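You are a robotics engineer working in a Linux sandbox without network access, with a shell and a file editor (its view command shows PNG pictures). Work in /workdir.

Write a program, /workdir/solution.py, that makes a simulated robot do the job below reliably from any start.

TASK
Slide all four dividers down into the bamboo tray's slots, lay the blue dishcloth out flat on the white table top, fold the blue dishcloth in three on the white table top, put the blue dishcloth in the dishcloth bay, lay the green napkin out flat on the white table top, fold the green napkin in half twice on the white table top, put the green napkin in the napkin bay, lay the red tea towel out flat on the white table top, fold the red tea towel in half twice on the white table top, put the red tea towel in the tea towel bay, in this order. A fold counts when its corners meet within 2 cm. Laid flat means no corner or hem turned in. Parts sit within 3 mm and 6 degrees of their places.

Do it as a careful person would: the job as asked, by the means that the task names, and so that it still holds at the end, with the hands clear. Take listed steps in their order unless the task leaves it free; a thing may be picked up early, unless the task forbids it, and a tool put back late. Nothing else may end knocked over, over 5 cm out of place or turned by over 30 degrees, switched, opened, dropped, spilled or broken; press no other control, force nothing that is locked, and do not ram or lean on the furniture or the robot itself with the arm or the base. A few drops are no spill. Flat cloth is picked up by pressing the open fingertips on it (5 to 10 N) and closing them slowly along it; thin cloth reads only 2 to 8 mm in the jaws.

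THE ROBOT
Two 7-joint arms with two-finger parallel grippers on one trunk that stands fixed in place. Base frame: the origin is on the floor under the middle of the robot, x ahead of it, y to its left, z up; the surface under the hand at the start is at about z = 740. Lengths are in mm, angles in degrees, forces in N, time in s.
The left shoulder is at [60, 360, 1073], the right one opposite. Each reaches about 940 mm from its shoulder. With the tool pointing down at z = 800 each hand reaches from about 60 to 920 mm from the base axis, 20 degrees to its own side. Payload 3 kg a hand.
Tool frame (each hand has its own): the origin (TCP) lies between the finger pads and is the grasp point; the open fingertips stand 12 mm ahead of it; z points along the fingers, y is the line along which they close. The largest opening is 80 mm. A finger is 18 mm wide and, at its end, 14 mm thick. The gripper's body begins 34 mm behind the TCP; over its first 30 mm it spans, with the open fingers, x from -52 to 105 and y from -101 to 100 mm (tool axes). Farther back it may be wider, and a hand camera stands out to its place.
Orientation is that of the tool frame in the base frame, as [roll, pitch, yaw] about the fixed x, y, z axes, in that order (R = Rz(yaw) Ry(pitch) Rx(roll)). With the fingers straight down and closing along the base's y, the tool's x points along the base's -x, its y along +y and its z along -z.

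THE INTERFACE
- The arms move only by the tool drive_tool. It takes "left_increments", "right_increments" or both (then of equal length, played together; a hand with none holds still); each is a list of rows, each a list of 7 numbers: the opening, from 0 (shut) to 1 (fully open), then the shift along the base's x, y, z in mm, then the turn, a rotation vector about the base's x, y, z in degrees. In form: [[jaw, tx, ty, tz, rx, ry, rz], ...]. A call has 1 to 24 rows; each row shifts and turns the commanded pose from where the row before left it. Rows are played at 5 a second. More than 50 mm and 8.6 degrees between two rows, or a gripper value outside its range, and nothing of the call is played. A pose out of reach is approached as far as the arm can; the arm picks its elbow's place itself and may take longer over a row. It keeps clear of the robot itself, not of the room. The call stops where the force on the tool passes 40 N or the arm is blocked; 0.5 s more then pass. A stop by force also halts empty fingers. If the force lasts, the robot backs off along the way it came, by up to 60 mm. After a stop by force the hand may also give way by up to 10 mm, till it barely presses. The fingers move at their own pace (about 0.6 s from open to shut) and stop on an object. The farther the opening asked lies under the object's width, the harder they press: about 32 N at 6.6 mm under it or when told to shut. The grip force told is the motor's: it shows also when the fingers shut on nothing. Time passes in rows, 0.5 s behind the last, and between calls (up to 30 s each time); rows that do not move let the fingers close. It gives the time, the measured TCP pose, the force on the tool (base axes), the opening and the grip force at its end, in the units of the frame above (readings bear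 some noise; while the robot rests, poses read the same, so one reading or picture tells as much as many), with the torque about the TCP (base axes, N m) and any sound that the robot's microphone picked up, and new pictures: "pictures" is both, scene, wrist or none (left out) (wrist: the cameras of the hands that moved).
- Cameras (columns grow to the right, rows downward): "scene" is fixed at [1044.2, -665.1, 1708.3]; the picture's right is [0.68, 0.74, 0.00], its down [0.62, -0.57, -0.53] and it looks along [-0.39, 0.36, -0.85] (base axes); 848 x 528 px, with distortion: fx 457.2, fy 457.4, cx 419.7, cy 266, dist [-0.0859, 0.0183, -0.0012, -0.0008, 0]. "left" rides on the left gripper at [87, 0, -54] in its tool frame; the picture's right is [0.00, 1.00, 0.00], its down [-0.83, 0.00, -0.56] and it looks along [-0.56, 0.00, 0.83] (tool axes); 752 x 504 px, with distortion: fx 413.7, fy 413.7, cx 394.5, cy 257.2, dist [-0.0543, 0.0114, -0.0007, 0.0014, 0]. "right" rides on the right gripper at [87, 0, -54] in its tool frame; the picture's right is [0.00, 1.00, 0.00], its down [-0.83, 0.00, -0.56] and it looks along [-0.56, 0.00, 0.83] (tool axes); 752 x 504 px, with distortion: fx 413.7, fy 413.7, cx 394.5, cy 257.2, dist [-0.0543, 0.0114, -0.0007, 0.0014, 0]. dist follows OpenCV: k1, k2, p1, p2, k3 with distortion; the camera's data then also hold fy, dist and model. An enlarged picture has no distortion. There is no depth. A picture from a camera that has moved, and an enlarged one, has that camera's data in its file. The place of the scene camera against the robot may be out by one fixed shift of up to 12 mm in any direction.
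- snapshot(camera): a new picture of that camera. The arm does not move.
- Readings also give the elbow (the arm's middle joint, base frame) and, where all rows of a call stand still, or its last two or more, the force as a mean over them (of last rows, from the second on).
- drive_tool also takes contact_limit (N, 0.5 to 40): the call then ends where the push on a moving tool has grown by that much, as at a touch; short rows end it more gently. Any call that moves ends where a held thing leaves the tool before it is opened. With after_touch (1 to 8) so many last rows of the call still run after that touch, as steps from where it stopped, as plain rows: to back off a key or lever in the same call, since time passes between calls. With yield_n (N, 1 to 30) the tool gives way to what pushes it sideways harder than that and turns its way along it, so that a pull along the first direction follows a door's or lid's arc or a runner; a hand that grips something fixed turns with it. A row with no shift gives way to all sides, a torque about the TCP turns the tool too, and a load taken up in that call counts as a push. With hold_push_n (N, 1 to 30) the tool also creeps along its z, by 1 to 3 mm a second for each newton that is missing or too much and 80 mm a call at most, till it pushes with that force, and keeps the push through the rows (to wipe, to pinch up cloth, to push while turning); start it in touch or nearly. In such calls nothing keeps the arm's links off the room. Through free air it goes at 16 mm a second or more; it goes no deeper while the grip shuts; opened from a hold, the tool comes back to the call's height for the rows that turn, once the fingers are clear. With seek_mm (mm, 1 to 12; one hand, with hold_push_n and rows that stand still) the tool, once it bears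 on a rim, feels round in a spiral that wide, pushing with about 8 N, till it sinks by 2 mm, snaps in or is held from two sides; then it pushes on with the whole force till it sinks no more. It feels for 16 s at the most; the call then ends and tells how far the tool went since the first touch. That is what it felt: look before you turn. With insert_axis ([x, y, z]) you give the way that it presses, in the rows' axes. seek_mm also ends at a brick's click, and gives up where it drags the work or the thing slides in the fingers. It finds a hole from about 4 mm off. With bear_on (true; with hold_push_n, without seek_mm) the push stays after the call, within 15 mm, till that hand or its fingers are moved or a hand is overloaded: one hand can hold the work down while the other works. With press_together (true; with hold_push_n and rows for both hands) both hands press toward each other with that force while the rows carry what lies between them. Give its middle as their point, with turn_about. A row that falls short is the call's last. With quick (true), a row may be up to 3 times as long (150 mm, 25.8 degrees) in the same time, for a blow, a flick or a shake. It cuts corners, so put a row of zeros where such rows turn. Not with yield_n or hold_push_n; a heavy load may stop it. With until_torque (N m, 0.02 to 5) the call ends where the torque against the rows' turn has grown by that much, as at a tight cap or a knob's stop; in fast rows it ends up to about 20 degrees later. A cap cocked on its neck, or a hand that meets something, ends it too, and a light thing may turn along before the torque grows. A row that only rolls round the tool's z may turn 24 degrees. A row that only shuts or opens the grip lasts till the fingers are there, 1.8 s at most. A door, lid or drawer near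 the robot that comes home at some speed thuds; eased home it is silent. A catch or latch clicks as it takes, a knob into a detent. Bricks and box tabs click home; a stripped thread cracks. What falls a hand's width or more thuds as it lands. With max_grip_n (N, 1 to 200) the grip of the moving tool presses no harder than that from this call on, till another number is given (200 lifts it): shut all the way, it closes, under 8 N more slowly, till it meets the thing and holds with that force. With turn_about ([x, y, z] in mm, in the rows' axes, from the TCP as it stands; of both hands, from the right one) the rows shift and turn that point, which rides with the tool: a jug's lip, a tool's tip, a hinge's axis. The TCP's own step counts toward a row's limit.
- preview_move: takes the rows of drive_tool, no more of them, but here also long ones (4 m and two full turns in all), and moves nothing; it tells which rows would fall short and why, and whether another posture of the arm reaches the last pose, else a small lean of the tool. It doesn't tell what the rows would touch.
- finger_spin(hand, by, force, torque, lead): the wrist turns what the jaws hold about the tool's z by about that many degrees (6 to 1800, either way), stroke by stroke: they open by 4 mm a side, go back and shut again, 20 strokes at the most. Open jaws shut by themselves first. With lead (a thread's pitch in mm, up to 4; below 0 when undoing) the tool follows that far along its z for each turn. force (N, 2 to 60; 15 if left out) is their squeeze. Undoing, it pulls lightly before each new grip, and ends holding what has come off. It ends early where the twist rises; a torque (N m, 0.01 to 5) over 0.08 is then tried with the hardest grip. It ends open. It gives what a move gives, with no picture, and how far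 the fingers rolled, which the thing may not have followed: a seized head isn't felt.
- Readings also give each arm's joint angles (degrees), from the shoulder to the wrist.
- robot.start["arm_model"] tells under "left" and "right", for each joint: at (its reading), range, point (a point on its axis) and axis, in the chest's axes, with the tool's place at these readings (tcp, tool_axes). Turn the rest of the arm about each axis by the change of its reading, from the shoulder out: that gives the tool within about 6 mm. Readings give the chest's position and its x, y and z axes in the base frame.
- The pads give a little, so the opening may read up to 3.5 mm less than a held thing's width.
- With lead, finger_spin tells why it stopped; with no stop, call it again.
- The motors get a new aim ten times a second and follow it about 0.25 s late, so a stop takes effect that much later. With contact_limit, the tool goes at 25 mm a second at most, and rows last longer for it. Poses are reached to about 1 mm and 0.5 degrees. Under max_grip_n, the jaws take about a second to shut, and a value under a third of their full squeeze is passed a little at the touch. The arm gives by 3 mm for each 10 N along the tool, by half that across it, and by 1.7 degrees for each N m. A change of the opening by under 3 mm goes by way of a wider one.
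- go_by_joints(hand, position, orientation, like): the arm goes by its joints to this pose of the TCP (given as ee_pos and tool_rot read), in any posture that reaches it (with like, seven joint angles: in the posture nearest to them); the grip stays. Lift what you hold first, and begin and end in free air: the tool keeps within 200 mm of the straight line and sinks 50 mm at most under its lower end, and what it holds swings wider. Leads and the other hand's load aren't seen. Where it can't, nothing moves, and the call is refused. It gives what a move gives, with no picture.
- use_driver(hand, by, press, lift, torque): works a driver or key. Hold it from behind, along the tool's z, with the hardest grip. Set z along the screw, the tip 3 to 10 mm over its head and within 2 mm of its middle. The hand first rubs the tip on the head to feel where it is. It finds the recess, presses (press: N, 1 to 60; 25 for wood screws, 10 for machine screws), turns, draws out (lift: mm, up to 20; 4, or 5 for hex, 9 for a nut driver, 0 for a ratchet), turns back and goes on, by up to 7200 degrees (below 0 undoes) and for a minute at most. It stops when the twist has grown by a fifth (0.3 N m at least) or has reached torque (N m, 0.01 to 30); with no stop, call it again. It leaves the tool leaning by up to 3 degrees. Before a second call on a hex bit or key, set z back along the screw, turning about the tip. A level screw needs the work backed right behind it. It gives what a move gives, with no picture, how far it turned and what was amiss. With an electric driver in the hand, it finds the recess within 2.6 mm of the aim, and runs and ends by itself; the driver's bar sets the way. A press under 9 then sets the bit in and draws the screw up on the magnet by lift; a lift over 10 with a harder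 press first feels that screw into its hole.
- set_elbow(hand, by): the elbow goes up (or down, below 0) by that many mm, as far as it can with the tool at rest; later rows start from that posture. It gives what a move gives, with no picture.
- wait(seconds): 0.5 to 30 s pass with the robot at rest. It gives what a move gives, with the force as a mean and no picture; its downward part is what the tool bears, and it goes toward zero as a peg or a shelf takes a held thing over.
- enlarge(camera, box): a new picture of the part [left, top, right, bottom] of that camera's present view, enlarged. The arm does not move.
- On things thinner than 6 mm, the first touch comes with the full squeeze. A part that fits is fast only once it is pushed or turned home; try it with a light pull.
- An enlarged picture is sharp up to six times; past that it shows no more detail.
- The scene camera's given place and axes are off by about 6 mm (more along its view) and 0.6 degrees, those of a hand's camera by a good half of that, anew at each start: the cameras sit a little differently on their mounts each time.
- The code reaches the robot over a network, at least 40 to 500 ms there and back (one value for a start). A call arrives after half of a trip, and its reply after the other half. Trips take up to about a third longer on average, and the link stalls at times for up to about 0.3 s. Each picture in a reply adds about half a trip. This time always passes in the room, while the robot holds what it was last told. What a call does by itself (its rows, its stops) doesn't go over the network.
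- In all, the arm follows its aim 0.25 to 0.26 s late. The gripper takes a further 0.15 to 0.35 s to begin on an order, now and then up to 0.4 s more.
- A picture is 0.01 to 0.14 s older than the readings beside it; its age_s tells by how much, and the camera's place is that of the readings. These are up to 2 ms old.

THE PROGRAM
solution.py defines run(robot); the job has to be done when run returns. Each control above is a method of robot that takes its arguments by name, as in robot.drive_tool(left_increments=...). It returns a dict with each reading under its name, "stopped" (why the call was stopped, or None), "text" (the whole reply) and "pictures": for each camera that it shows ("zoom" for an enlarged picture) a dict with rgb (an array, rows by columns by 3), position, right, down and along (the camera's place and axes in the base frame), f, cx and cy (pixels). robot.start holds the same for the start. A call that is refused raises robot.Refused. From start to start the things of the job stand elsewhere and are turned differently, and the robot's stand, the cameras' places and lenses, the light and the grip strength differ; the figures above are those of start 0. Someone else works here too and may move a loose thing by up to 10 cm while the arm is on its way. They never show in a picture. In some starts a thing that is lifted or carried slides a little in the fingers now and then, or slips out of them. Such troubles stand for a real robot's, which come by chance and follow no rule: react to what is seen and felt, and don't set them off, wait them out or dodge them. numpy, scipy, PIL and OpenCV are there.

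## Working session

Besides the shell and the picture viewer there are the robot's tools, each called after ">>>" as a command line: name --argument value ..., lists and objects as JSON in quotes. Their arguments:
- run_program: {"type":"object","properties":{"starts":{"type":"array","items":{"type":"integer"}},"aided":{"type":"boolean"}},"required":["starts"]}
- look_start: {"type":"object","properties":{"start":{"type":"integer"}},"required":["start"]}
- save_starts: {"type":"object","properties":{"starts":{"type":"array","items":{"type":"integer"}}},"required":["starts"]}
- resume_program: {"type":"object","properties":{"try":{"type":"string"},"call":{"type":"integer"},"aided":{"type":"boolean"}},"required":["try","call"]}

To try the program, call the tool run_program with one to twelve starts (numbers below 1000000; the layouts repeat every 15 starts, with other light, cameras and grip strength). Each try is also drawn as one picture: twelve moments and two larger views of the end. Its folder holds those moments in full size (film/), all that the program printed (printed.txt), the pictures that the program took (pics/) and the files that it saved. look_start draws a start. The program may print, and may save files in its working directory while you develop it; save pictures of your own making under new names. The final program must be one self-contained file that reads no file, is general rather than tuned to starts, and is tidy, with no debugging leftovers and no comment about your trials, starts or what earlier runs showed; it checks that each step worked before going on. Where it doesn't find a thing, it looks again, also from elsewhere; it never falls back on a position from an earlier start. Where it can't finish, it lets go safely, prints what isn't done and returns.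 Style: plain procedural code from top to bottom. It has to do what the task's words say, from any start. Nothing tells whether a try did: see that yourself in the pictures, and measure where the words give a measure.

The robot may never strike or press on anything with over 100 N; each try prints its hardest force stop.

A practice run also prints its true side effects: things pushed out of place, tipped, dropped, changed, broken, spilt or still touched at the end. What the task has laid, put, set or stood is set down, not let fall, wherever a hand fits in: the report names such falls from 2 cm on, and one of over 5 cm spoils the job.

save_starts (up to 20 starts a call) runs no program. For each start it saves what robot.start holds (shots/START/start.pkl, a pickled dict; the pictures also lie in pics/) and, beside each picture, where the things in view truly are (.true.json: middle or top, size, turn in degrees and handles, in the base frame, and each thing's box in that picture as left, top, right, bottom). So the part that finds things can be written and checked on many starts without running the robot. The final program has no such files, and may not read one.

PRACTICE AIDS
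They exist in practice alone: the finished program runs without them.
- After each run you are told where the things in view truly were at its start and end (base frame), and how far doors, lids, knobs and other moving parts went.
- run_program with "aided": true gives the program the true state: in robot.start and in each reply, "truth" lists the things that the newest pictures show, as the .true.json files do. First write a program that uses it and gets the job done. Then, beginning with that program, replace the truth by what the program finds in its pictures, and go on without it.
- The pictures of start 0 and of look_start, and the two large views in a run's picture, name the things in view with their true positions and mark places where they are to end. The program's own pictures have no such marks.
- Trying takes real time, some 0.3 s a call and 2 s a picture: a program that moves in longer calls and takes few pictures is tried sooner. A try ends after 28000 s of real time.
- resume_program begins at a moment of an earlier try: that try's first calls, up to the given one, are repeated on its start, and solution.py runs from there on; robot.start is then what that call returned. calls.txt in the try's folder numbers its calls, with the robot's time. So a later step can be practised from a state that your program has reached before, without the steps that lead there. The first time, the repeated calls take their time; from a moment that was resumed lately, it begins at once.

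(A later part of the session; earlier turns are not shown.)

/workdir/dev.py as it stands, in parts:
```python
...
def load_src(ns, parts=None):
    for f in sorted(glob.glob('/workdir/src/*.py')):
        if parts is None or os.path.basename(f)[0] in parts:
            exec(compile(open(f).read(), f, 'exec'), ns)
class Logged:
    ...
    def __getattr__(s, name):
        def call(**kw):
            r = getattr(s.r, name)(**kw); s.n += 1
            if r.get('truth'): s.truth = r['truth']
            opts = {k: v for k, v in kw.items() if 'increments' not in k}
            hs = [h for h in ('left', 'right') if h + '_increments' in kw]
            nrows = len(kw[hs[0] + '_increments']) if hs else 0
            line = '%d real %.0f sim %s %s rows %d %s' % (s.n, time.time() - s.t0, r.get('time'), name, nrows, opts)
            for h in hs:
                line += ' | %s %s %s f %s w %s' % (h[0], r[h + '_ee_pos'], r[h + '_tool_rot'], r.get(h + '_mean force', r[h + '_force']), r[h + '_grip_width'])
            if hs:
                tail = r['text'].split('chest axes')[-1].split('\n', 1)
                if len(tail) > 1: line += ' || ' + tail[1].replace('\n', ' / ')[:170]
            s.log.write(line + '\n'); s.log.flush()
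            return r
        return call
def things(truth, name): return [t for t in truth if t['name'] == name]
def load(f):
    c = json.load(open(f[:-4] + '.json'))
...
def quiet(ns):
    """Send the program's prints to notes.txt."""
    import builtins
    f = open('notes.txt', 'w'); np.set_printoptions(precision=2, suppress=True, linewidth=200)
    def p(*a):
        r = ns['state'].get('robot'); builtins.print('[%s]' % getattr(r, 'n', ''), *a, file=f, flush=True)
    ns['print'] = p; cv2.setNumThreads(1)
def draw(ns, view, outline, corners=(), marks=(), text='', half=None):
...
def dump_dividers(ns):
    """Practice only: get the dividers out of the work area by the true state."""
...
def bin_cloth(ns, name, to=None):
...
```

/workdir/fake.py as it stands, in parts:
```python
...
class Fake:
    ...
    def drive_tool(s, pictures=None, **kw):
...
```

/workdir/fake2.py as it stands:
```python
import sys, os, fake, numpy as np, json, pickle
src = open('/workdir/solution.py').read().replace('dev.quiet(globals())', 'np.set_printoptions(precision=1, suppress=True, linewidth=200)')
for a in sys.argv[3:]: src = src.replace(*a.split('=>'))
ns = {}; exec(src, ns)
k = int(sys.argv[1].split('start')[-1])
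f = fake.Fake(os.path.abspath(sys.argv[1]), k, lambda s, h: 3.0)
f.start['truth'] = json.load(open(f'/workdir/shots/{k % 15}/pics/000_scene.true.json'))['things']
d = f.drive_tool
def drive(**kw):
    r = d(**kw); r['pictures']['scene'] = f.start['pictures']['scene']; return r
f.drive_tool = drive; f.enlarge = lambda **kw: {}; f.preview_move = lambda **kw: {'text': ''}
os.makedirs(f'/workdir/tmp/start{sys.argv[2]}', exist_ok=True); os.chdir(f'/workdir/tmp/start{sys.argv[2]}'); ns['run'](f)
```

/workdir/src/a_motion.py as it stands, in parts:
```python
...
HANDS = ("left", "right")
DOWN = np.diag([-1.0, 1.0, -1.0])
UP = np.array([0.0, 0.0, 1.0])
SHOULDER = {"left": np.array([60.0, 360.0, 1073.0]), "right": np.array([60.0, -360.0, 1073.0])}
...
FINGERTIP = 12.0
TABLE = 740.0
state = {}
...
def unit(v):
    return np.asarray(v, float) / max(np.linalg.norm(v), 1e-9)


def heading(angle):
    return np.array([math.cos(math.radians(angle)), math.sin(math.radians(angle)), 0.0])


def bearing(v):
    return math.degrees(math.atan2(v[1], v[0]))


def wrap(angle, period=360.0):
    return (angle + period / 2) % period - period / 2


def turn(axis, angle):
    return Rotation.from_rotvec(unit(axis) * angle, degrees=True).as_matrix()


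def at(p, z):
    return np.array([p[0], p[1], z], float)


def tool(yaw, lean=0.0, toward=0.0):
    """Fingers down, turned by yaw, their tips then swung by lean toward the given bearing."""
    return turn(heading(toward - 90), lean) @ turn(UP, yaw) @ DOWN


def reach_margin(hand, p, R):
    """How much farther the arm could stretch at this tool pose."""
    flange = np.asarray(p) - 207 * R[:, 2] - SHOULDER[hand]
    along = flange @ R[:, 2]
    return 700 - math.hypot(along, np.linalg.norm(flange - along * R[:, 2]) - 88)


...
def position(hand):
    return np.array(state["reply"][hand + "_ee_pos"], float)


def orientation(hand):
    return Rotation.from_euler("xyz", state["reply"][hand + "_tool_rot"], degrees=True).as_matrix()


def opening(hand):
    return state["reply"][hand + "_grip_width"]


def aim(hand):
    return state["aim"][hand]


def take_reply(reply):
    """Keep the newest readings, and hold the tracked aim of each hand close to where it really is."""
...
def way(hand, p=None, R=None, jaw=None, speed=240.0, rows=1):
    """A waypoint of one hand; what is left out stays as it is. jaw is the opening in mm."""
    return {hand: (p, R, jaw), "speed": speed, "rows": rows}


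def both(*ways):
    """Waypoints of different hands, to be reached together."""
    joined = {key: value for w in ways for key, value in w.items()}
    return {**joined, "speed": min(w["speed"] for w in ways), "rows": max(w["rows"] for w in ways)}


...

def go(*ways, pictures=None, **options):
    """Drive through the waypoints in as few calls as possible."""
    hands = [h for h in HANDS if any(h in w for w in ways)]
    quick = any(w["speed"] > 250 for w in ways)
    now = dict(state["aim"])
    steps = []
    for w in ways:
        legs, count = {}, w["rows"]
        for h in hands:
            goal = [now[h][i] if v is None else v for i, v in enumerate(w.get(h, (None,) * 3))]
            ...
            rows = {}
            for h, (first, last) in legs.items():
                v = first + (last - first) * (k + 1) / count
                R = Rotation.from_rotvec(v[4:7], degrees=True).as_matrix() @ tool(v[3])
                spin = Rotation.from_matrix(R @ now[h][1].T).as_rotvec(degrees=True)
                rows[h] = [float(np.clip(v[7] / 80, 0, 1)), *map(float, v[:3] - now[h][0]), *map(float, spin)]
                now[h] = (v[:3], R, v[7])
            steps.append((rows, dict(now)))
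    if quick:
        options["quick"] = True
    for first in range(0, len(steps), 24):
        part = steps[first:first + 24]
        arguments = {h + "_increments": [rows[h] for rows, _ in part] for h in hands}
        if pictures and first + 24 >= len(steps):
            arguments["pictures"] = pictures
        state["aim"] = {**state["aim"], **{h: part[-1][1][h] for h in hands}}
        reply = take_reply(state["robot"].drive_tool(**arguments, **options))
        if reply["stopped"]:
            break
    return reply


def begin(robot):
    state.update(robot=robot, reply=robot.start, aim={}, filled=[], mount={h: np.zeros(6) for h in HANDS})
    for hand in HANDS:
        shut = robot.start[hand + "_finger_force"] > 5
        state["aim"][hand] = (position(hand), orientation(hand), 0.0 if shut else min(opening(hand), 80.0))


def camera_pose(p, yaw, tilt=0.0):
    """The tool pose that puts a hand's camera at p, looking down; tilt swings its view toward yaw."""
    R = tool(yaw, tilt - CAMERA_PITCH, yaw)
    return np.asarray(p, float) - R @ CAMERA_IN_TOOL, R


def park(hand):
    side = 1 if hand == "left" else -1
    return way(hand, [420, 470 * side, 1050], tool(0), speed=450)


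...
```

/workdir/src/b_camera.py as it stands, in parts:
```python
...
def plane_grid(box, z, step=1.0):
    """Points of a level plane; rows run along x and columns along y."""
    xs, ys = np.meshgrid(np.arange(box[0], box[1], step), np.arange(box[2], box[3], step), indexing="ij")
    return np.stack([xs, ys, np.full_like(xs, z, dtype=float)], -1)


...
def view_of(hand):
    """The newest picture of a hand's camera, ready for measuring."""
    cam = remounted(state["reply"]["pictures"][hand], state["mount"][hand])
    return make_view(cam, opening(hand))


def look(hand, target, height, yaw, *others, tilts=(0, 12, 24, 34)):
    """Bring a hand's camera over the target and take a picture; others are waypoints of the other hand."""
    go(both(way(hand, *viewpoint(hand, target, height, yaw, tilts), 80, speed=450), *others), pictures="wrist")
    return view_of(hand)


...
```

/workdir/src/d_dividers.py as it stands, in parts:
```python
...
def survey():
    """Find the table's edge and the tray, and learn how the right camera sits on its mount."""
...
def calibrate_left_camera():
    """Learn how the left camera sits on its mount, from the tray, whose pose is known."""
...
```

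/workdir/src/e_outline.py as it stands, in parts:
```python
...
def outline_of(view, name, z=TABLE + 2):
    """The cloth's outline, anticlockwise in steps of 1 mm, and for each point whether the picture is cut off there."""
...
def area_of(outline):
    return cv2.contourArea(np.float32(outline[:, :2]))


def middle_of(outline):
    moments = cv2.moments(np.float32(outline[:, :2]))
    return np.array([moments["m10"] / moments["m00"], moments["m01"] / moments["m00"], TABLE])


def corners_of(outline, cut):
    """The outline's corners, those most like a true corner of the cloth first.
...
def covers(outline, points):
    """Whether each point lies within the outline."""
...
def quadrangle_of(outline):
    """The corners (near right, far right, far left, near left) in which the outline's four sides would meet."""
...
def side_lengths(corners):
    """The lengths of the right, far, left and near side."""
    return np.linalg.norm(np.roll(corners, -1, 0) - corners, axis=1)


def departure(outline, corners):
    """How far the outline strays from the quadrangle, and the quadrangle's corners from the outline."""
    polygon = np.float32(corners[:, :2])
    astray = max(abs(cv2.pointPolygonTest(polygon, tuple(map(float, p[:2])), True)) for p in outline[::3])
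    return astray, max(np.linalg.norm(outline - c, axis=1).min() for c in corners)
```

View /workdir/tmp/m.png

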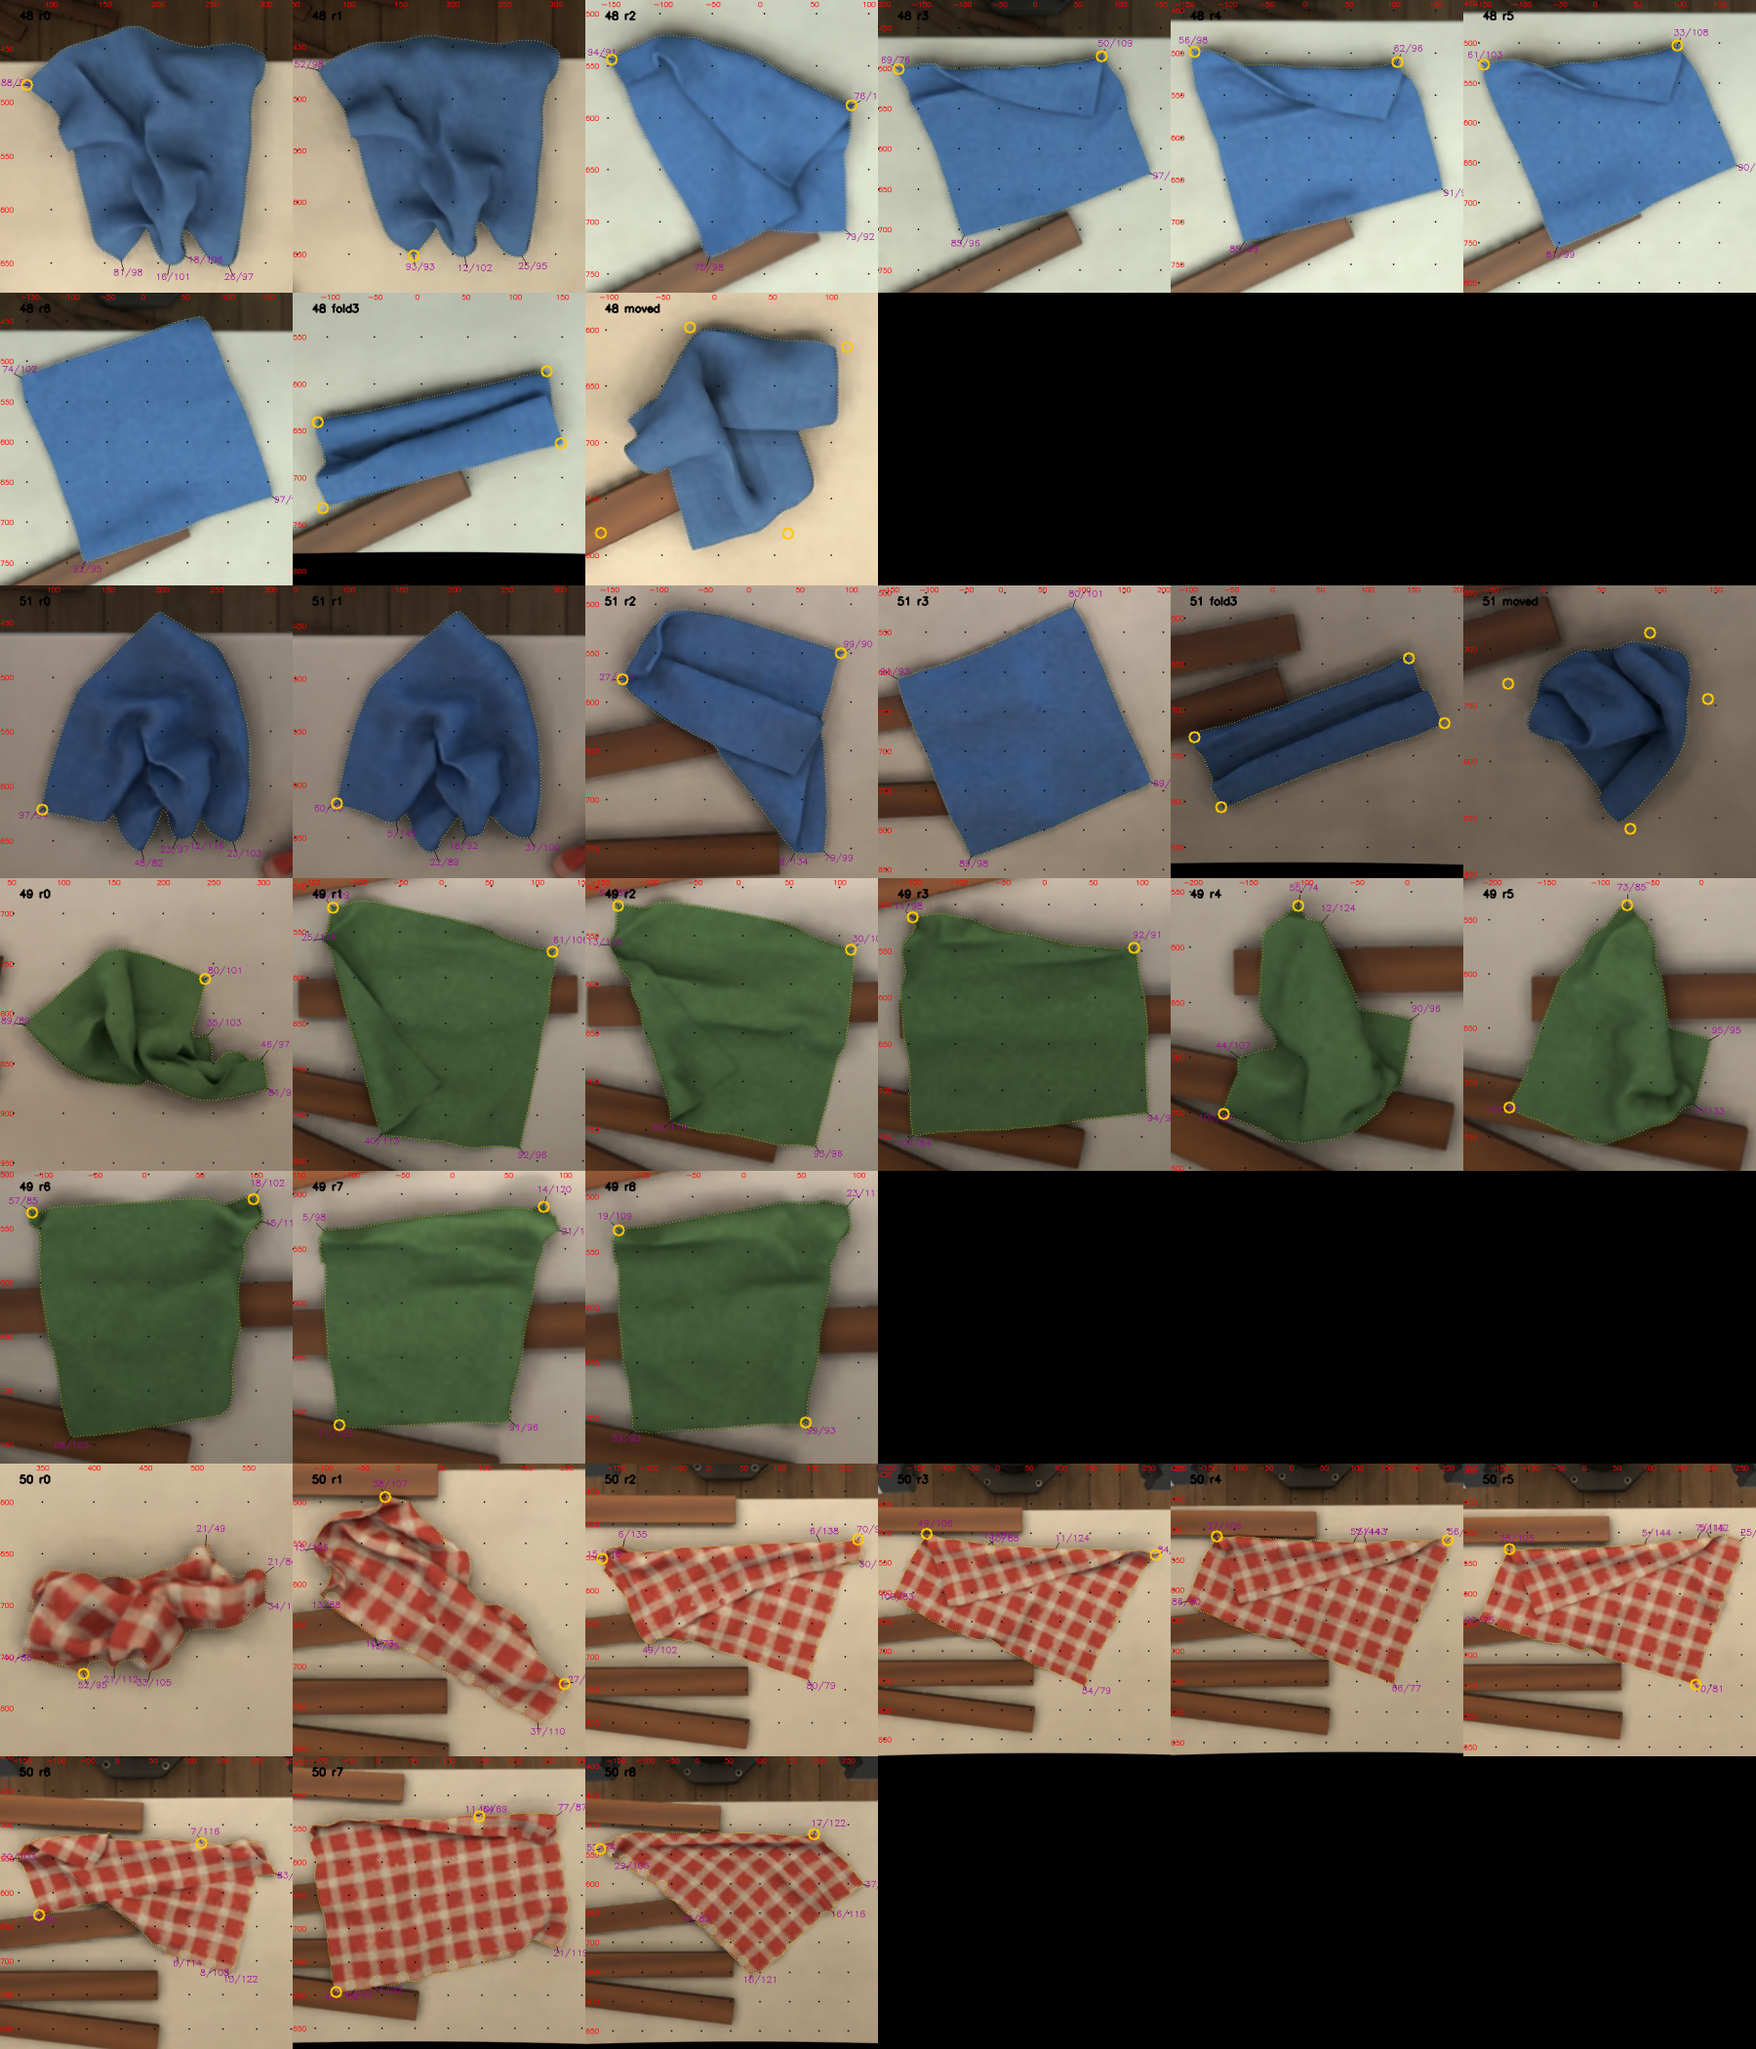

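```bash
cd /workdir && cp src/f_handling.py old/f_handling_exp3.txt 2>/dev/null || cp src/f_handling.py old_f_handling_exp3.txt
python3 - <<'E'
s=open('src/a_motion.py').read()
s=s.replace('''def go(*ways, pictures=None, **options):
    """Drive through the waypoints in as few calls as possible."""''','''def go(*ways, pictures=None, tries=3, **options):
    """Drive through the waypoints in as few calls as possible; a plain move that falls short is taken up again."""''')
s=s.replace('''    if quick:
        options["quick"] = True
    for first''','''    for first''')
s=s.replace('''        reply = take_reply(state["robot"].drive_tool(**arguments, **options))
        if reply["stopped"]:
            break
''','''        reply = take_reply(state["robot"].drive_tool(**arguments, **options, **({"quick": True} if quick else {})))
        if reply["stopped"]:
            break
        misses = [max(np.linalg.norm(position(h) - aims[h][0]) for h in hands) for _, aims in part]
        if misses[-1] > 15 and tries > 1 and not options:
            print("short", np.round(misses), tries)
            rest = steps[first + int(np.argmin(misses)):]
            return go(*[both(*[way(h, *aims[h]) for h in hands]) for _, aims in rest], pictures=pictures, tries=tries - 1)
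''')
open('src/a_motion.py','w').write(s)
s=open('dev.py').read()
s=s.replace('''                if len(tail) > 1: line += ' || ' + tail[1].replace('\\n', ' / ')[:170]
''','''                if len(tail) > 1: line += ' || ' + tail[1].replace('\\n', ' / ')[:170]
                odd = [l for l in r['text'].split('chest axes')[0].split('\\n') if l and not l.startswith(('time', 'left_', 'right_', 'chest')) and 'joints allow' not in l]
                if odd: line += ' ## ' + ' / '.join(odd)[:250]
''')
open('dev.py','w').write(s)
E
cat > src/f_handling.py <<'E'


# ---------------------------------------------------------------- handling cloth

SIDE = {"left": 1, "right": -1}
OTHER = {"left": "right", "right": "left"}
TOUCH = TABLE + FINGERTIP + 3.0
OVERLAP = 7.0


def reaching(hand, p, R):
    """The orientation R, leaning out no more than it must for the hand to reach p."""
    axis = heading(bearing(np.asarray(p) - SHOULDER[hand]) - 90)
    leans = np.arange(0, 71, 2.0)
    margins = [reach_margin(hand, p, turn(axis, lean) @ R) for lean in leans]
    return turn(axis, leans[np.argmax(np.minimum(margins, 8))]) @ R


def carry(hand, p, R, **pace):
    return way(hand, p, reaching(hand, p, R), **pace)


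def nearer_hand(p):
    return "left" if p[1] > 0 else "right"


def has_cloth(hand):
    return 0.9 < opening(hand) < 40 and aim(hand)[2] == 0


def see_cloth(name, near, height=480):
    """Look down on a cloth till all of it shows. Gives the picture, its outline and where that is cut off."""
    for _ in range(3):
        hand = nearer_hand(near)
        view = look(hand, near - [0.15 * height, 0, 0], height, -180 * SIDE[hand], park(OTHER[hand]))
        outline, cut = outline_of(view, name)
        if outline is None or not cut.any():
            break
        near, height = at((outline.min(0) + outline.max(0)) / 2, TABLE), height + 40
    return view, outline, cut


def hem_orientations(axis, span, turns=(0, 0)):
    """How both hands stand at a hem that runs from the right one to the left one; they lean apart where they come close."""
    room = np.interp(wrap(axis - 90) + 90, [0, 45, 90, 135, 180], [255, 175, 175, 195, 285])
    lean = np.clip((room - span * heading(np.mean(turns))[0]) / 6, 0, 17)
    yaws = {hand: axis - 90 - 90 * SIDE[hand] + t for hand, t in zip(HANDS, turns)}
    return {hand: tool(yaw, lean * (1 - 0.3 * SIDE[hand] * heading(axis + np.mean(turns))[0]), yaw) for hand, yaw in yaws.items()}


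def over(spot, R, height=0.0):
    """Where the TCP is when the fingertips' lowest edge stands this high over cloth at the spot."""
    edge = FINGERTIP * R[:, 2] - 9 * R[:, 0] * np.clip(R[2, 0] * 8, -1, 1)
    return at(spot, TABLE + 3 + height) - edge


def press_on(poses, gaps, force):
    """Set the fingertips down on the cloth; poses gives each hand's spot and orientation."""
    go(both(*[carry(hand, over(spot, R, 80), R, jaw=gaps[hand], speed=450) for hand, (spot, R) in poses.items()],
            *[park(hand) for hand in HANDS if hand not in poses]))
    go(both(*[way(hand, over(spot, R, 28), R, speed=140) for hand, (spot, R) in poses.items()]),
       both(*[way(hand, over(spot, R, 6), speed=60) for hand, (spot, R) in poses.items()]))
    for _ in range(3):
        go(both(*[way(hand, rows=5) for hand in poses]), hold_push_n=force, pictures="wrist" if state.get("film") else None)
        if all(state["reply"][hand + "_force"][2] > force / 3 for hand in poses):
            break


def pinch(poses, gaps):
    """Press the open fingertips on the cloth and close them slowly along it."""
    press_on(poses, gaps, 7)
    before = [(position(h)[2], state["reply"][h + "_force"][2]) for h in poses]
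    t0 = state["reply"]["time"]
    for n in range(3):
        if not go(both(*[way(hand, jaw=0, rows=3) for hand in poses]), hold_push_n=7, pictures="wrist" if state.get("film") else None)["stopped"]:
            break
    print("pinch", list(gaps.values()), n, np.array(before).ravel(), np.array([(position(h)[2], state["reply"][h + "_force"][2], opening(h)) for h in poses]).ravel(), round(state["reply"]["time"] - t0, 1))
    return all(has_cloth(hand) for hand in poses)


def rise(hands):
    go(both(*[carry(hand, aim(hand)[0] + 70 * UP, aim(hand)[1], speed=200) for hand in hands]), pictures="wrist" if state.get("film") else None)


def drop_pinch(gaps):
    go(both(*[way(hand, jaw=gap) for hand, gap in gaps.items()]))
    rise(gaps)


def release(outward, gaps):
    """Undo a pinch: the finger on the cloth's side stays where it is while the other one opens toward the bearing."""
    shifts = {hand: aim(hand)[1][:, 1] * (aim(hand)[1][:, 1] @ heading(outward[hand])) * gap / 2 for hand, gap in gaps.items()}
    go(both(*[way(hand, aim(hand)[0] + at(shifts[hand], 0), jaw=gap, rows=5) for hand, gap in gaps.items()]),
       both(*[way(hand, rows=2) for hand in gaps]))
    if state["reply"]["stopped"]:
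        go(both(*[way(hand, jaw=gap) for hand, gap in gaps.items()]))
    rise(gaps)


def spot_at(outline, tip, inward, gap):
    """The place for a pinch along this bearing with both fingers on the cloth and the outer one nearest to a tip."""
    grid = plane_grid((tip[0] - 80, tip[0] + 80, tip[1] - 80, tip[1] + 80), tip[2], 2.0).reshape(-1, 3)
    u, v = heading(inward), heading(inward + 90)
    pads = [along * u + across * v for along in (-gap / 2 - OVERLAP + 2, 0, gap / 2 + 7) for across in (-5, 5)]
    fits = covers(outline, grid[:, None] + np.array(pads)).all(1) & (grid[:, 0] > state["edge"] + 12 + gap / 2 * abs(u[0]))
    miss = np.linalg.norm(grid - gap / 2 * u - tip, axis=1) + 1000 * ~fits
    return grid[miss.argmin()], miss.min()


def single_yaw(hand, inward):
    """The yaw at which a hand closes along this bearing, with its wrist near the middle of its range."""
    return -70 * SIDE[hand] + wrap(inward - 90 + 70 * SIDE[hand], 180)


def move_heap(outline, goal):
    """Take a crumpled cloth by its middle and draw it to the goal."""
    inner = outline[outline[:, 0] > state["edge"] + 20]
    spot = middle_of(outline if len(inner) < 20 else inner)
    hand = nearer_hand(spot + goal - [0, 0, 0])
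    yaw = bearing(spot - SHOULDER[hand])
    R = reaching(hand, at(spot, TOUCH + 30), tool(yaw + 180 * (hand == "right") - 180 * (hand == "left")))
    if pinch({hand: (spot, R)}, {hand: 70}) or opening(hand) > 1:
        go(carry(hand, at(spot, TABLE + 170), R), carry(hand, at(goal, TABLE + 170), R), carry(hand, at(goal, TOUCH + 25), R, speed=150))
    drop_pinch({hand: 70})


def hang_and_draw(name, outline, corner, y, gap):
    """Let the cloth hang from one corner, and draw it out over the table so that its other corners show."""
    hand = max(HANDS, key=lambda h: reach_margin(h, corner["tip"], DOWN))
    side, length = SIDE[hand], math.hypot(*CLOTHS[name]["sides"]) - gap
    spot, _ = spot_at(outline, corner["tip"], corner["inward"], gap)
    yaw = single_yaw(hand, corner["inward"])
    if not pinch({hand: (spot, tool(yaw))}, {hand: gap}):
        return drop_pinch({hand: gap})
    inward = 45 * side
    turned = tool(yaw + wrap(inward - corner["inward"]))
    if abs(yaw + wrap(inward - corner["inward"]) + 40 * side) > 150:
        turned = tool(single_yaw(hand, inward))
    end = np.array([state["edge"] + 70, y - side * 90, TOUCH + 6])
    start = at(end + (length + 90) * heading(inward), TABLE + length + 40)
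    go(carry(hand, at(spot, TABLE + 200), tool(yaw)), carry(hand, start, turned, speed=200), way(hand, rows=4))
    print("hung", opening(hand), state["reply"]["stopped"])
    if has_cloth(hand):
        go(carry(hand, end + 60 * heading(inward) + 25 * UP, turned), carry(hand, end, turned, speed=150))
        return release({hand: inward + 180}, {hand: gap})
    drop_pinch({hand: gap})


def corner_grip(outline, right, left, facing, gap):
    """Spots near two corners and the turns of the hands there, such that they stay clear of each other; and a rating."""
    axis = bearing(left - right)
    choices = [[(t, *spot_at(outline, tip, axis - 90 * facing + t, gap)) for t in (0, -25, 25, -50, 50)] for tip in (left, right)]

    def cost(choice):
        bulk = sum(max(55, 100 * abs(heading(t)[1]) + 20 * heading(t)[0]) for t, _, _ in choice)
        squeeze = max(bulk + 25 - np.linalg.norm(choice[0][1] - choice[1][1]), 0)
        return 10 * squeeze + sum(miss + abs(t) / 6 for t, _, miss in choice)

    best = min(((a, b) for a in choices[0] for b in choices[1]), key=cost)
    spots = [spot for _, spot, _ in best]
    return spots, [t + wrap(axis - bearing(spots[0] - spots[1])) for t, _, _ in best], cost(best)


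def take_hem(spots, turns, gaps, facing, taken):
    """Pinch with both hands, at the left and the right spot. Gives what is held, or None.

    facing is 1 where the cloth lies beyond the hem and -1 where it lies nearer; taken is the length in the fingers."""
    hem = {"span": np.linalg.norm(spots[0] - spots[1]), "turns": turns, "gaps": dict(zip(HANDS, gaps)), "facing": facing,
           "taken": taken, "middle": at((spots[0] + spots[1]) / 2, TABLE), "axis": bearing(spots[0] - spots[1])}
    orientations = hem_orientations(hem["axis"], hem["span"], turns)
    if pinch({hand: (spot, orientations[hand]) for hand, spot in zip(HANDS, spots)}, hem["gaps"]):
        return hem
    return drop_pinch(hem["gaps"])


def hold(hem, middle, height, axis, **pace):
    """The waypoint at which the held hem lies along this axis, this high over the place of its middle."""
    orientations = hem_orientations(axis, hem["span"], hem["turns"])
    return both(*[carry(hand, over(middle + SIDE[hand] * hem["span"] / 2 * heading(axis), R, height), R, **pace)
                  for hand, R in orientations.items()])


def still_held():
    return all(map(has_cloth, HANDS))


def let_go_of_hem(hem, axis):
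    release({hand: axis + 90 * hem["facing"] - 45 * hem["facing"] * SIDE[hand] * (abs(t) > 30)
             for hand, t in zip(HANDS, hem["turns"])}, hem["gaps"])


def give_up_hem(hem):
    """Lower what is still held to the table and let it go."""
    print("give up", [opening(h) for h in HANDS], state["reply"]["stopped"])
    middle = (position("left") + position("right")) / 2
    hem["span"] = max(hem["span"], 200)
    go(hold(hem, at([max(middle[0] - 150, state["edge"] + 110), middle[1]], TABLE), 30, 90))
    drop_pinch(hem["gaps"])


def stretch_and_lay(name, hem, y):
    """Lift the cloth by the held corners, pull the hem between them straight, and draw the cloth out over the table."""
    short, long = CLOTHS[name]["sides"]
    start = np.array([850 if hem["facing"] > 0 else state["edge"] + 50, y, TABLE])
    top, middle = long - hem["taken"] + 25, np.array([np.clip(start[0], 580, 740), y, TABLE])
    hem["span"] -= 4
    go(hold(hem, hem["middle"], 110, hem["axis"]), hold(hem, middle, top, 90), hold(hem, middle, top, 90, rows=2))
    if still_held():
        before, first = position("left") - position("right"), hem["span"]
        go(both(*[way(hand, aim(hand)[0] + SIDE[hand] * (long + 40 - hem["span"]) / 2 * heading(90), speed=25) for hand in HANDS]), contact_limit=2.5)
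        hem["span"] += (position("left") - position("right") - before)[1] - 8
        print("stretched", round(first), round(hem["span"]), [(opening(h), state["reply"][h + "_force"][1]) for h in HANDS], (state["reply"]["stopped"] or "")[:60])
    if still_held():
        free = (short if hem["span"] > short + 20 else long) - hem["taken"]
        end = np.array([state["edge"] + 20 + hem["taken"] if hem["facing"] > 0 else start[0] + free + 45, y, TABLE])
        start[0] = end[0] + hem["facing"] * min(free + 45 + 40 * (hem["facing"] > 0), 890 - end[0] if hem["facing"] > 0 else 1000)
        go(hold(hem, middle, free + 25, 90), hold(hem, start, free + 12, 90, speed=150), hold(hem, start, free + 12, 90, rows=3),
           hold(hem, end + [60 * hem["facing"], 0, 0], 28, 90, speed=200), hold(hem, end, state["drop"], 90, speed=150))
        print("laid", [opening(h) for h in HANDS], state["reply"]["stopped"])
    if still_held():
        let_go_of_hem(hem, 90)
        return True
    give_up_hem(hem)
    return False


def draw_smooth(right, left, facing, distance):
    """Press the shut fingers on two corners and draw the cloth along by them, which rolls out what is tucked under behind."""
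    axis, along = bearing(left - right), unit(left - right)
    inward = heading(axis - 90 * facing)
    orientations = hem_orientations(axis, np.linalg.norm(left - right) - 30)
    poses = {hand: (tip + 16 * inward - SIDE[hand] * 14 * along, orientations[hand]) for hand, tip in zip(HANDS, (left, right))}
    press_on({hand: (spot, reaching(hand, over(spot - distance * inward, R), R)) for hand, (spot, R) in poses.items()}, dict.fromkeys(HANDS, 4), 4)
    go(both(*[way(hand, aim(hand)[0] - distance * inward + SIDE[hand] * 2 * along, speed=60) for hand in HANDS]), hold_push_n=4)
    print("drawn", [(position(h)[2], state["reply"][h + "_force"]) for h in HANDS], state["reply"]["stopped"])
    rise(HANDS)


def take_side(right, left, facing, styles):
    """Take a straight side of a flat or folded cloth at its two corners; styles tells how for the left and the right one."""
    axis = bearing(left - right)
    inward, spots, turns, gaps = heading(axis - 90 * facing), [], [], []
    for hand, tip, (style, depth, gap) in zip(HANDS, (left, right), styles):
        diagonal = unit(inward - SIDE[hand] * heading(axis))
        spots.append(tip + depth * inward - 11 * SIDE[hand] * heading(axis) if style == "hem" else tip + depth * diagonal)
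        turns.append({"hem": 0, "astride": 45, "diagonal": -45}[style] * facing * SIDE[hand])
        gaps.append(gap)
    taken = np.mean([depth + gap / 2 if style == "hem" else 0.7 * (depth + (9 if style == "astride" else gap / 2)) for style, depth, gap in styles])
    turns = [t + wrap(axis - bearing(spots[0] - spots[1])) for t in turns]
    hem = take_hem(spots, turns, gaps, facing, taken)
    if hem:
        hem["tips"] = {hand: [(tip - spot) @ heading(hem["axis"]), (tip - spot) @ heading(hem["axis"] - 90)] for hand, tip, spot in zip(HANDS, (left, right), spots)}
    return hem


def take_across(corners, share, gap):
    """Pinch a flat cloth at its left and right side, this share of the way from its near side to its far one."""
    right, left = corners[0] + share * (corners[1] - corners[0]), corners[3] + share * (corners[2] - corners[3])
    along = unit(left - right)
    return take_hem([left - 11 * along, right + 11 * along], (0, 0), (gap, gap), 1, gap / 2)


def fold_by_the_middle(hem, length, end, axis):
    """Lift the cloth by its middle line till both halves hang, and draw them down on the table, crease first."""
    free, u = length / 2 - hem["taken"], heading(axis - 90 * hem["facing"])
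    hem["span"] -= 2

    def place(s, height, **pace):
        return hold(hem, end + s * u, height, axis, **pace)

    go(hold(hem, hem["middle"], free + 30, hem["axis"], speed=120), place(free + 70, free + 30, speed=150), place(free + 70, free + 10, rows=4))
    print("lifted", [opening(h) for h in HANDS])
    if still_held():
        go(place(free + 35, free - 10, speed=120), place(45, 22, speed=120), place(0, state["drop"] + 2, speed=100))
    if not still_held():
        return give_up_hem(hem)
    let_go_of_hem(hem, axis)


def fold_in_three(hem, length):
    """Carry the line a third of the way in over to the far hem, so that the cloth lies in three layers."""
    u, radius = heading(hem["axis"] - 90), length / 3 - hem["taken"]
    hem["span"] -= 2
    hem["facing"] = -1

    def place(s, height, **pace):
        return hold(hem, hem["middle"] + (length / 3 + s) * u, height, hem["axis"], **pace)

    go(place(-length / 3 + 15, 18, speed=80), place(-0.4 * radius, 0.7 * radius, speed=80), place(0.3 * radius, 0.75 * radius, speed=80),
       place(0.75 * radius, 0.5 * radius, speed=80), place(radius - 3, state["drop"] + 8, speed=80))
    if not still_held():
        return give_up_hem(hem)
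    let_go_of_hem(hem, hem["axis"])


def lower_corners(name, guesses, axis, facing):
    """Measure the corners of the layer on the table, each by the camera of the hand above it."""
    found = {}
    for hand, guess in guesses.items():
        outline, cut = outline_of(view_of(hand), name)
        near = [] if outline is None else [c["tip"] for c in corners_of(outline, cut) if np.linalg.norm(c["tip"] - guess) < 60]
        diagonal = heading(axis + facing * (90 - 45 * SIDE[hand]))
        found[hand] = max(near, key=lambda tip: tip @ diagonal) if near else None
    return found


def fold_in_half(name, hem, length, origin, axis, layers):
    """Lay the hanging cloth down from its free end, which comes to the origin, then carry the held end back onto that."""
    u, taken = heading(axis - 90 * hem["facing"]), hem["taken"]
    free, radius = length - taken, length / 2 - taken
    hem["span"] -= 2

    def place(s, height, **pace):
        return hold(hem, origin + s * u, height, axis, **pace)

    go(hold(hem, hem["middle"] + 0.25 * free * heading(hem["axis"] - 90 * hem["facing"]), 0.7 * free, hem["axis"], speed=150),
       place(-40, free + 25, speed=150), place(-40, free + 25, rows=5), pictures="both" if state.get("film") else None)
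    print("lifted", [opening(h) for h in HANDS])
    if still_held():
        go(place(-30, free, speed=100), place(length / 2 + 0.75 * radius, 0.6 * radius, speed=120), place(length / 2 + 0.3 * radius, 0.85 * radius, speed=100),
           place(length / 2 - 0.1 * radius, 0.85 * radius, speed=100), place(length / 2 - 0.4 * radius, 0.7 * radius, speed=100), pictures="both")
    if not still_held():
        return give_up_hem(hem)

    def tips():
        return {hand: origin + (SIDE[hand] * hem["span"] / 2 + hem["tips"][hand][0]) * heading(axis)
                + (taken + hem["facing"] * hem["tips"][hand][1]) * u * 0 for hand in HANDS}

    guesses = tips()
    found = lower_corners(name, guesses, axis, hem["facing"])
    print("lower", [None if found[h] is None else np.array([(found[h] - guesses[h]) @ u, (found[h] - guesses[h]) @ heading(axis)]) for h in HANDS])
    if all(tip is not None for tip in found.values()):
        axis += np.clip(wrap(bearing(found["left"] - found["right"]) - axis), -15, 15)
        u, guesses = heading(axis - 90 * hem["facing"]), tips()
    shifts = [found[hand] - guesses[hand] for hand in HANDS if found[hand] is not None]
    if shifts:
        origin = origin + at(np.mean(shifts, 0), 0)
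    go(place(taken + 0.15 * radius, 0.3 * radius + 3 * layers, speed=80), place(taken, state["drop"] + 2 * layers, speed=80), pictures="both" if state.get("film") else None)
    let_go_of_hem(hem, axis)
E
cat > exp4.py <<'E'
import sys, time, os, traceback
sys.path.insert(0, '/workdir')
import dev
dev.load_src(globals()); dev.quiet(globals())
def show(name, near, tag):
    view, outline, cut = see_cloth(name, near, 380)
    q = quadrangle_of(outline); state['n'] += 1
    print(tag, state['reply']['time'], 'area', round(area_of(outline)), side_lengths(q), np.array(departure(outline, q)))
    cv2.imwrite('r%d.png' % state['n'], dev.draw(globals(), view, outline, [], q, '%d %s' % (state['k'], tag)))
    return outline, q
def flatten(name, near, y, astride, cap):
    short, long = CLOTHS[name]['sides']
    tried = []; last = 0; laid = False; let = []
    for n in range(11):
        view, outline, cut = see_cloth(name, near)
        if outline is None: return
        corners = [q for q in corners_of(outline, cut) if q['tip'][0] > state['edge'] + 5][:7]
        for q in corners:
            q['again'] = sum(np.linalg.norm(q['tip'] - t) < 15 for t in tried); q['clean'] = q['rating'] > 0.6
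            q['rating'] = (q['rating'] + 0.05) * 0.6 ** q['again'] * 0.5 ** any(np.linalg.norm(q['tip'][:2] - t[:2]) < 60 for t in let)
        q4 = quadrangle_of(outline); near = middle_of(outline); L = side_lengths(q4); dep = departure(outline, q4); share = area_of(outline) / short / long
        print('round', n, state['reply']['time'], 'share', round(share, 3), L, np.array(dep))
        flat = min(np.abs(L - [short, long, short, long]).max(), np.abs(L - [long, short, long, short]).max()) < 13 and max(dep) < 8
        def ok(h, q): return reach_margin(h, q['tip'] + 20 * heading(q['inward']) + 20 * UP, DOWN) > 0
        def facing(a, b): return np.mean([heading(q['inward']) @ heading(bearing(b['tip'] - a['tip']) - 90) for q in (a, b)])
        def fit(a, b):
            d = np.linalg.norm(a['tip'] - b['tip']); axis = bearing(b['tip'] - a['tip'])
            return (d > 140) * (d < long + 25) * (0.3 + min(d / long, 1) ** 3) * (10 < axis < 170) * np.clip(abs(facing(a, b)) * 1.5 + 0.1, 0, 1) * (1.2 - 0.3 * abs(axis - 90) / 90)
        pairs = [(a['rating'] * b['rating'] * fit(a, b), a, b) for a in corners for b in corners if a is not b and ok('right', a) and ok('left', b)]
        pair = max(pairs, key=lambda p: p[0]) if pairs else None
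        two = pair and pair[0] > (0.03 if n else 0.12)
        ones = [q for q in corners if ok('left', q) or ok('right', q)]
        one = max(ones, key=lambda q: q['rating']) if ones else None
        chosen = pair[1:] if two else [one] if one else []
        gap = min(42 + 10 * max([q['again'] for q in chosen] + [0]), 68)
        tried = tried[-4:] * (abs(area_of(outline) - last) < 2500) + [q['tip'] for q in chosen]; last = area_of(outline)
        smooth = two and laid and share > 0.83
        side = two and pair[1]['clean'] and pair[2]['clean'] and min(abs(np.linalg.norm(pair[1]['tip'] - pair[2]['tip']) - l) for l in (short, long)) < 20
        state['n'] += 1
        cv2.imwrite('r%d.png' % state['n'], dev.draw(globals(), view, outline, corners, [] if flat else [q['tip'] for q in chosen],
                    '%d r%d %s' % (state['k'], n, 'flat' if flat else 'draw' if smooth else 'astride' if side and astride and gap == 42 else '')))
        if flat: return q4
        if state['reply']['time'] > cap: return
        laid = False; let = []
        if two:
            f = 1 if facing(*pair[1:]) > 0 else -1
            spots, turns, cost = corner_grip(outline, pair[1]['tip'], pair[2]['tip'], f, gap)
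            print('grip', f, np.round(turns), round(cost))
            two = cost < 200
        if smooth:
            draw_smooth(pair[1]['tip'], pair[2]['tip'], f, min(60, min(pair[1]['tip'][0], pair[2]['tip'][0]) - state['edge'] - 8) if f > 0 else 60); tried = []
        elif two:
            if side and astride and gap == 42: hem = take_side(pair[1]['tip'], pair[2]['tip'], f, [('astride', 15, 58)] * 2)
            else: hem = take_hem(spots, turns, (gap, gap), f, gap + OVERLAP)
            if hem:
                laid = stretch_and_lay(name, hem, y); let = [position(h) for h in HANDS] * laid; tried = []
        elif one: hang_and_draw(name, outline, one, y, gap)
        else: move_heap(outline, np.array([640, y, TABLE]))
        near = np.array([650, y, TABLE])
def side_toward(q, outward):
    k = max(range(4), key=lambda k: unit(q[k] + q[k - 1] - 2 * q.mean(0)) @ heading(outward))
    return q[k], q[k - 1], (side_lengths(q)[k] + side_lengths(q)[k - 2]) / 2
def run(robot):
    robot = dev.Logged(robot); begin(robot)
    k = state['k'] = int(os.getcwd().split('start')[-1])
    name = list(CLOTHS)[k % 3]; v = k // 3 % 4
    state.update(drop=5, n=0)
    survey(); dev.dump_dividers(globals()); calibrate_left_camera()
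    c = state['tray'][1] + 355
    if k % 3 != 1: dev.bin_cloth(globals(), 'green napkin', np.array([900, c + 620 - 900 * (k % 3 == 2) * 0, 0]) if k % 3 == 0 else np.array([1000, c + 330, 0]))
    if k % 3 >= 1: dev.bin_cloth(globals(), 'blue dishcloth')
    near = at(dev.things(robot.start['truth'], name)[0]['centre'], TABLE)
    y = 0
    print(name, 'variant', v, state['reply']['time'])
    q = flatten(name, near, y, v % 2, 300)
    if q is None: return
    state['film'] = True
    L = side_lengths(q); length = (L[0] + L[2]) / 2
    if k % 3 == 0:
        for gap in (42, 52):
            hem = take_across(q, 1 / 3, gap)
            if hem: break
            q = show(name, q.mean(0), 'retry')[1]
        if not hem: return
        fold_in_three(hem, 250)
        outline, q = show(name, q.mean(0), 'fold3')
    else:
        for gap in (42, 52):
            hem = take_across(q, 1 / 2, gap) if v < 2 else take_side(q[0], q[3], 1, [('astride', 15, 58)] * 2 if gap == 42 else [('hem', 28, 42)] * 2)
            if hem: break
            q = show(name, q.mean(0), 'retry')[1]
        if not hem: return
        x = state['edge'] + 50 + 0.355 * hem['span']
        if v < 2: fold_by_the_middle(hem, length, np.array([x + 15, -60, TABLE]), 135)
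        else: fold_in_half(name, hem, length, np.array([x + 15, -60, TABLE]), 135, 1)
        outline, q = show(name, np.array([x + 40, -20, TABLE]), 'fold1')
        for depth in (20, 26):
            right, left, length = side_toward(q, 135)
            styles = [('astride', depth, 2 * depth + 26), ('diagonal', 30, 42)]
            hem = take_side(right, left, 1, styles if v < 2 else styles[::-1])
            if hem: break
            q = show(name, q.mean(0), 'retry')[1]
        if not hem: return
        fold_in_half(name, hem, length, np.array([state['edge'] + 110, -20, TABLE]), 90, 2)
        outline, q = show(name, np.array([640, -20, TABLE]), 'fold2')
    for depth in (22, 27):
        i = 0 if k % 3 == 0 or v >= 2 else 3
        inward = bearing(unit(q[i - 1] - q[i]) + unit(q[(i + 1) % 4] - q[i])); u = heading(inward)
        spot = q[i] + depth * u; R = tool(single_yaw('right', inward + 90)); gap = 2 * depth + 26
        if pinch({'right': (spot, R)}, {'right': gap}): break
        drop_pinch({'right': gap}); q = show(name, q.mean(0), 'retry')[1]
    else: return
    u = unit(q[i - 2] - q[i]); free = np.linalg.norm(q[i - 2] - q[i]) - depth
    go(both(way('right', over(spot + 0.3 * free * u, R, 0.75 * free), speed=120)), both(way('right', over(spot + 0.5 * free * u, R, free + 50), speed=120), way('left', *camera_pose(at(spot + [-60, 400, 0], 930), -80, 62), 80, speed=450)), way('right', rows=3), pictures='both')
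    print('carried', opening('right'))
    go(way('right', over(spot + (free + 30) * u, R, free + 20), speed=120), way('right', rows=3), way('right', over(spot + 30 * u, R, 25), speed=120), way('right', over(spot, R, 7), speed=120))
    drop_pinch({'right': gap})
    show(name, middle_of(outline), 'moved')
E
cp exp4.py solution.py; python3 fake2.py runs/013_start51 51 "dev.dump_dividers(globals());=>" "survey();=>state.update(edge=460,tray=np.array([752,-505,740,0,0,0.]));state['way round']=1;" "calibrate_left_camera()=>pass" "if q is None: return=>q=np.array([[500,-125,742.],[750,-125,742],[750,125,742],[500,125,742]])" 2>&1 | tail -22 | cut -c1-200
python3 fake2.py runs/013_start49 55 "dev.dump_dividers(globals());=>" "survey();=>state.update(edge=460,tray=np.array([752,-505,740,0,0,0.]));state['way round']=1;" "calibrate_left_camera()=>pass" "if q is None: return=>q=np.array([[500,-125,742.],[750,-125,742],[750,125,742],[500,125,742]])" 2>&1 | tail -12 | cut -c1-200
python3 fake2.py runs/013_start49 49 "dev.dump_dividers(globals());=>" "survey();=>state.update(edge=460,tray=np.array([752,-505,740,0,0,0.]));state['way round']=1;" "calibrate_left_camera()=>pass" "if q is None: return=>q=np.array([[500,-125,742.],[750,-125,742],[750,125,742],[500,125,742]])" 2>&1 | tail -12 | cut -c1-200
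```

```text
blue dishcloth variant 1 0.0
round 0 0.0 share 0.459 [226.2 212.6 151.7 117.7] [22.3 19.9]
grip -1 [0. 0.] 17
pinch [42, 42] 0 [761.1  -0.5 761.1   0.5] [761.1  -0.5   3.  761.1   0.5   3. ] 0.0
stretched 162 282 [(3.0, 1.6), (3.0, 0.2)] 
laid [3.0, 3.0] None
round 1 0.0 share 0.977 [241.3 251.8 246.1 249.3] [6.6 6. ]
pinch [42, 42] 0 [761.   -0.5 761.    0.5] [761.   -0.5   3.  761.    0.5   3. ] 0.0
fold3 0.0 area 28697 [226.2 212.6 151.7 117.7] [22.3 19.9]
pinch [70] 0 [761.    0.5] [761.    0.5   3. ] 0.0
carried 3.0
moved 0.0 area 28697 [226.2 212.6 151.7 117.7] [22.3 19.9]
laid [3.0, 3.0] None
pinch [58, 58] 0 [761.   -0.7 761.    0.1] [761.   -0.7   3.  761.    0.1   3. ] 0.0
lifted [3.0, 3.0]
lower [None, None]
fold1 0.0 area 51641 [241.7 252.3 166.1 261.8] [13.6 15.5]
pinch [42, 66] 0 [761.   -0.7 761.1   0.1] [761.   -0.7   3.  761.1   0.1   3. ] 0.0
lifted [3.0, 3.0]
lower [None, None]
fold2 0.0 area 51641 [241.7 252.3 166.1 261.8] [13.6 15.5]
pinch [70] 0 [761.    0.1] [761.    0.1   3. ] 0.0
carried 3.0
moved 0.0 area 51641 [241.7 252.3 166.1 261.8] [13.6 15.5]
stretched 140 282 [(3.0, 0.5), (3.0, -0.3)] 
laid [3.0, 3.0] None
pinch [42, 42] 0 [761.   -0.7 761.    0.1] [761.   -0.7   3.  761.    0.1   3. ] 0.0
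lifted [3.0, 3.0]
fold1 0.0 area 51641 [241.7 252.3 166.1 261.8] [13.6 15.5]
pinch [66, 42] 0 [761.1  -0.7 761.1   0.1] [761.1  -0.7   3.  761.1   0.1   3. ] 0.0
lifted [3.0, 3.0]
lower [None, None]
fold2 0.0 area 51641 [241.7 252.3 166.1 261.8] [13.6 15.5]
pinch [70] 0 [761.    0.1] [761.    0.1   3. ] 0.0
carried 3.0
moved 0.0 area 51641 [241.7 252.3 166.1 261.8] [13.6 15.5]
```

```bash
cd /workdir && python3 - <<'E'
s=open('exp4.py').read()
s=s.replace("take_side(q[0], q[3], 1, [('astride', 15, 58)]","take_side(q[1], q[2], -1, [('astride', 15, 58)]")
s=s.replace("else: fold_in_half(name, hem, length, np.array([x + 15, -60, TABLE]), 135, 1)","else: fold_in_half(name, hem, length, np.array([x + 15, -60, TABLE]) + (length / 2 - 15) * heading(45), 135, 1)")
s=s.replace("styles if v < 2 else styles[::-1]","styles").replace("i = 0 if k % 3 == 0 or v >= 2 else 3","i = 0 if k % 3 == 0 else 3")
open('exp4.py','w').write(s)
E
cp exp4.py solution.py; python3 fake2.py runs/013_start49 55 "dev.dump_dividers(globals());=>" "survey();=>state.update(edge=460,tray=np.array([752,-505,740,0,0,0.]));state['way round']=1;" "calibrate_left_camera()=>pass" "if q is None: return=>q=np.array([[500,-125,742.],[750,-125,742],[750,125,742],[500,125,742]])" 2>&1 | tail -3 | cut -c1-200
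```

```text
pinch [70] 0 [761.    0.1] [761.    0.1   3. ] 0.0
carried 3.0
moved 0.0 area 51641 [241.7 252.3 166.1 261.8] [13.6 15.5]
```

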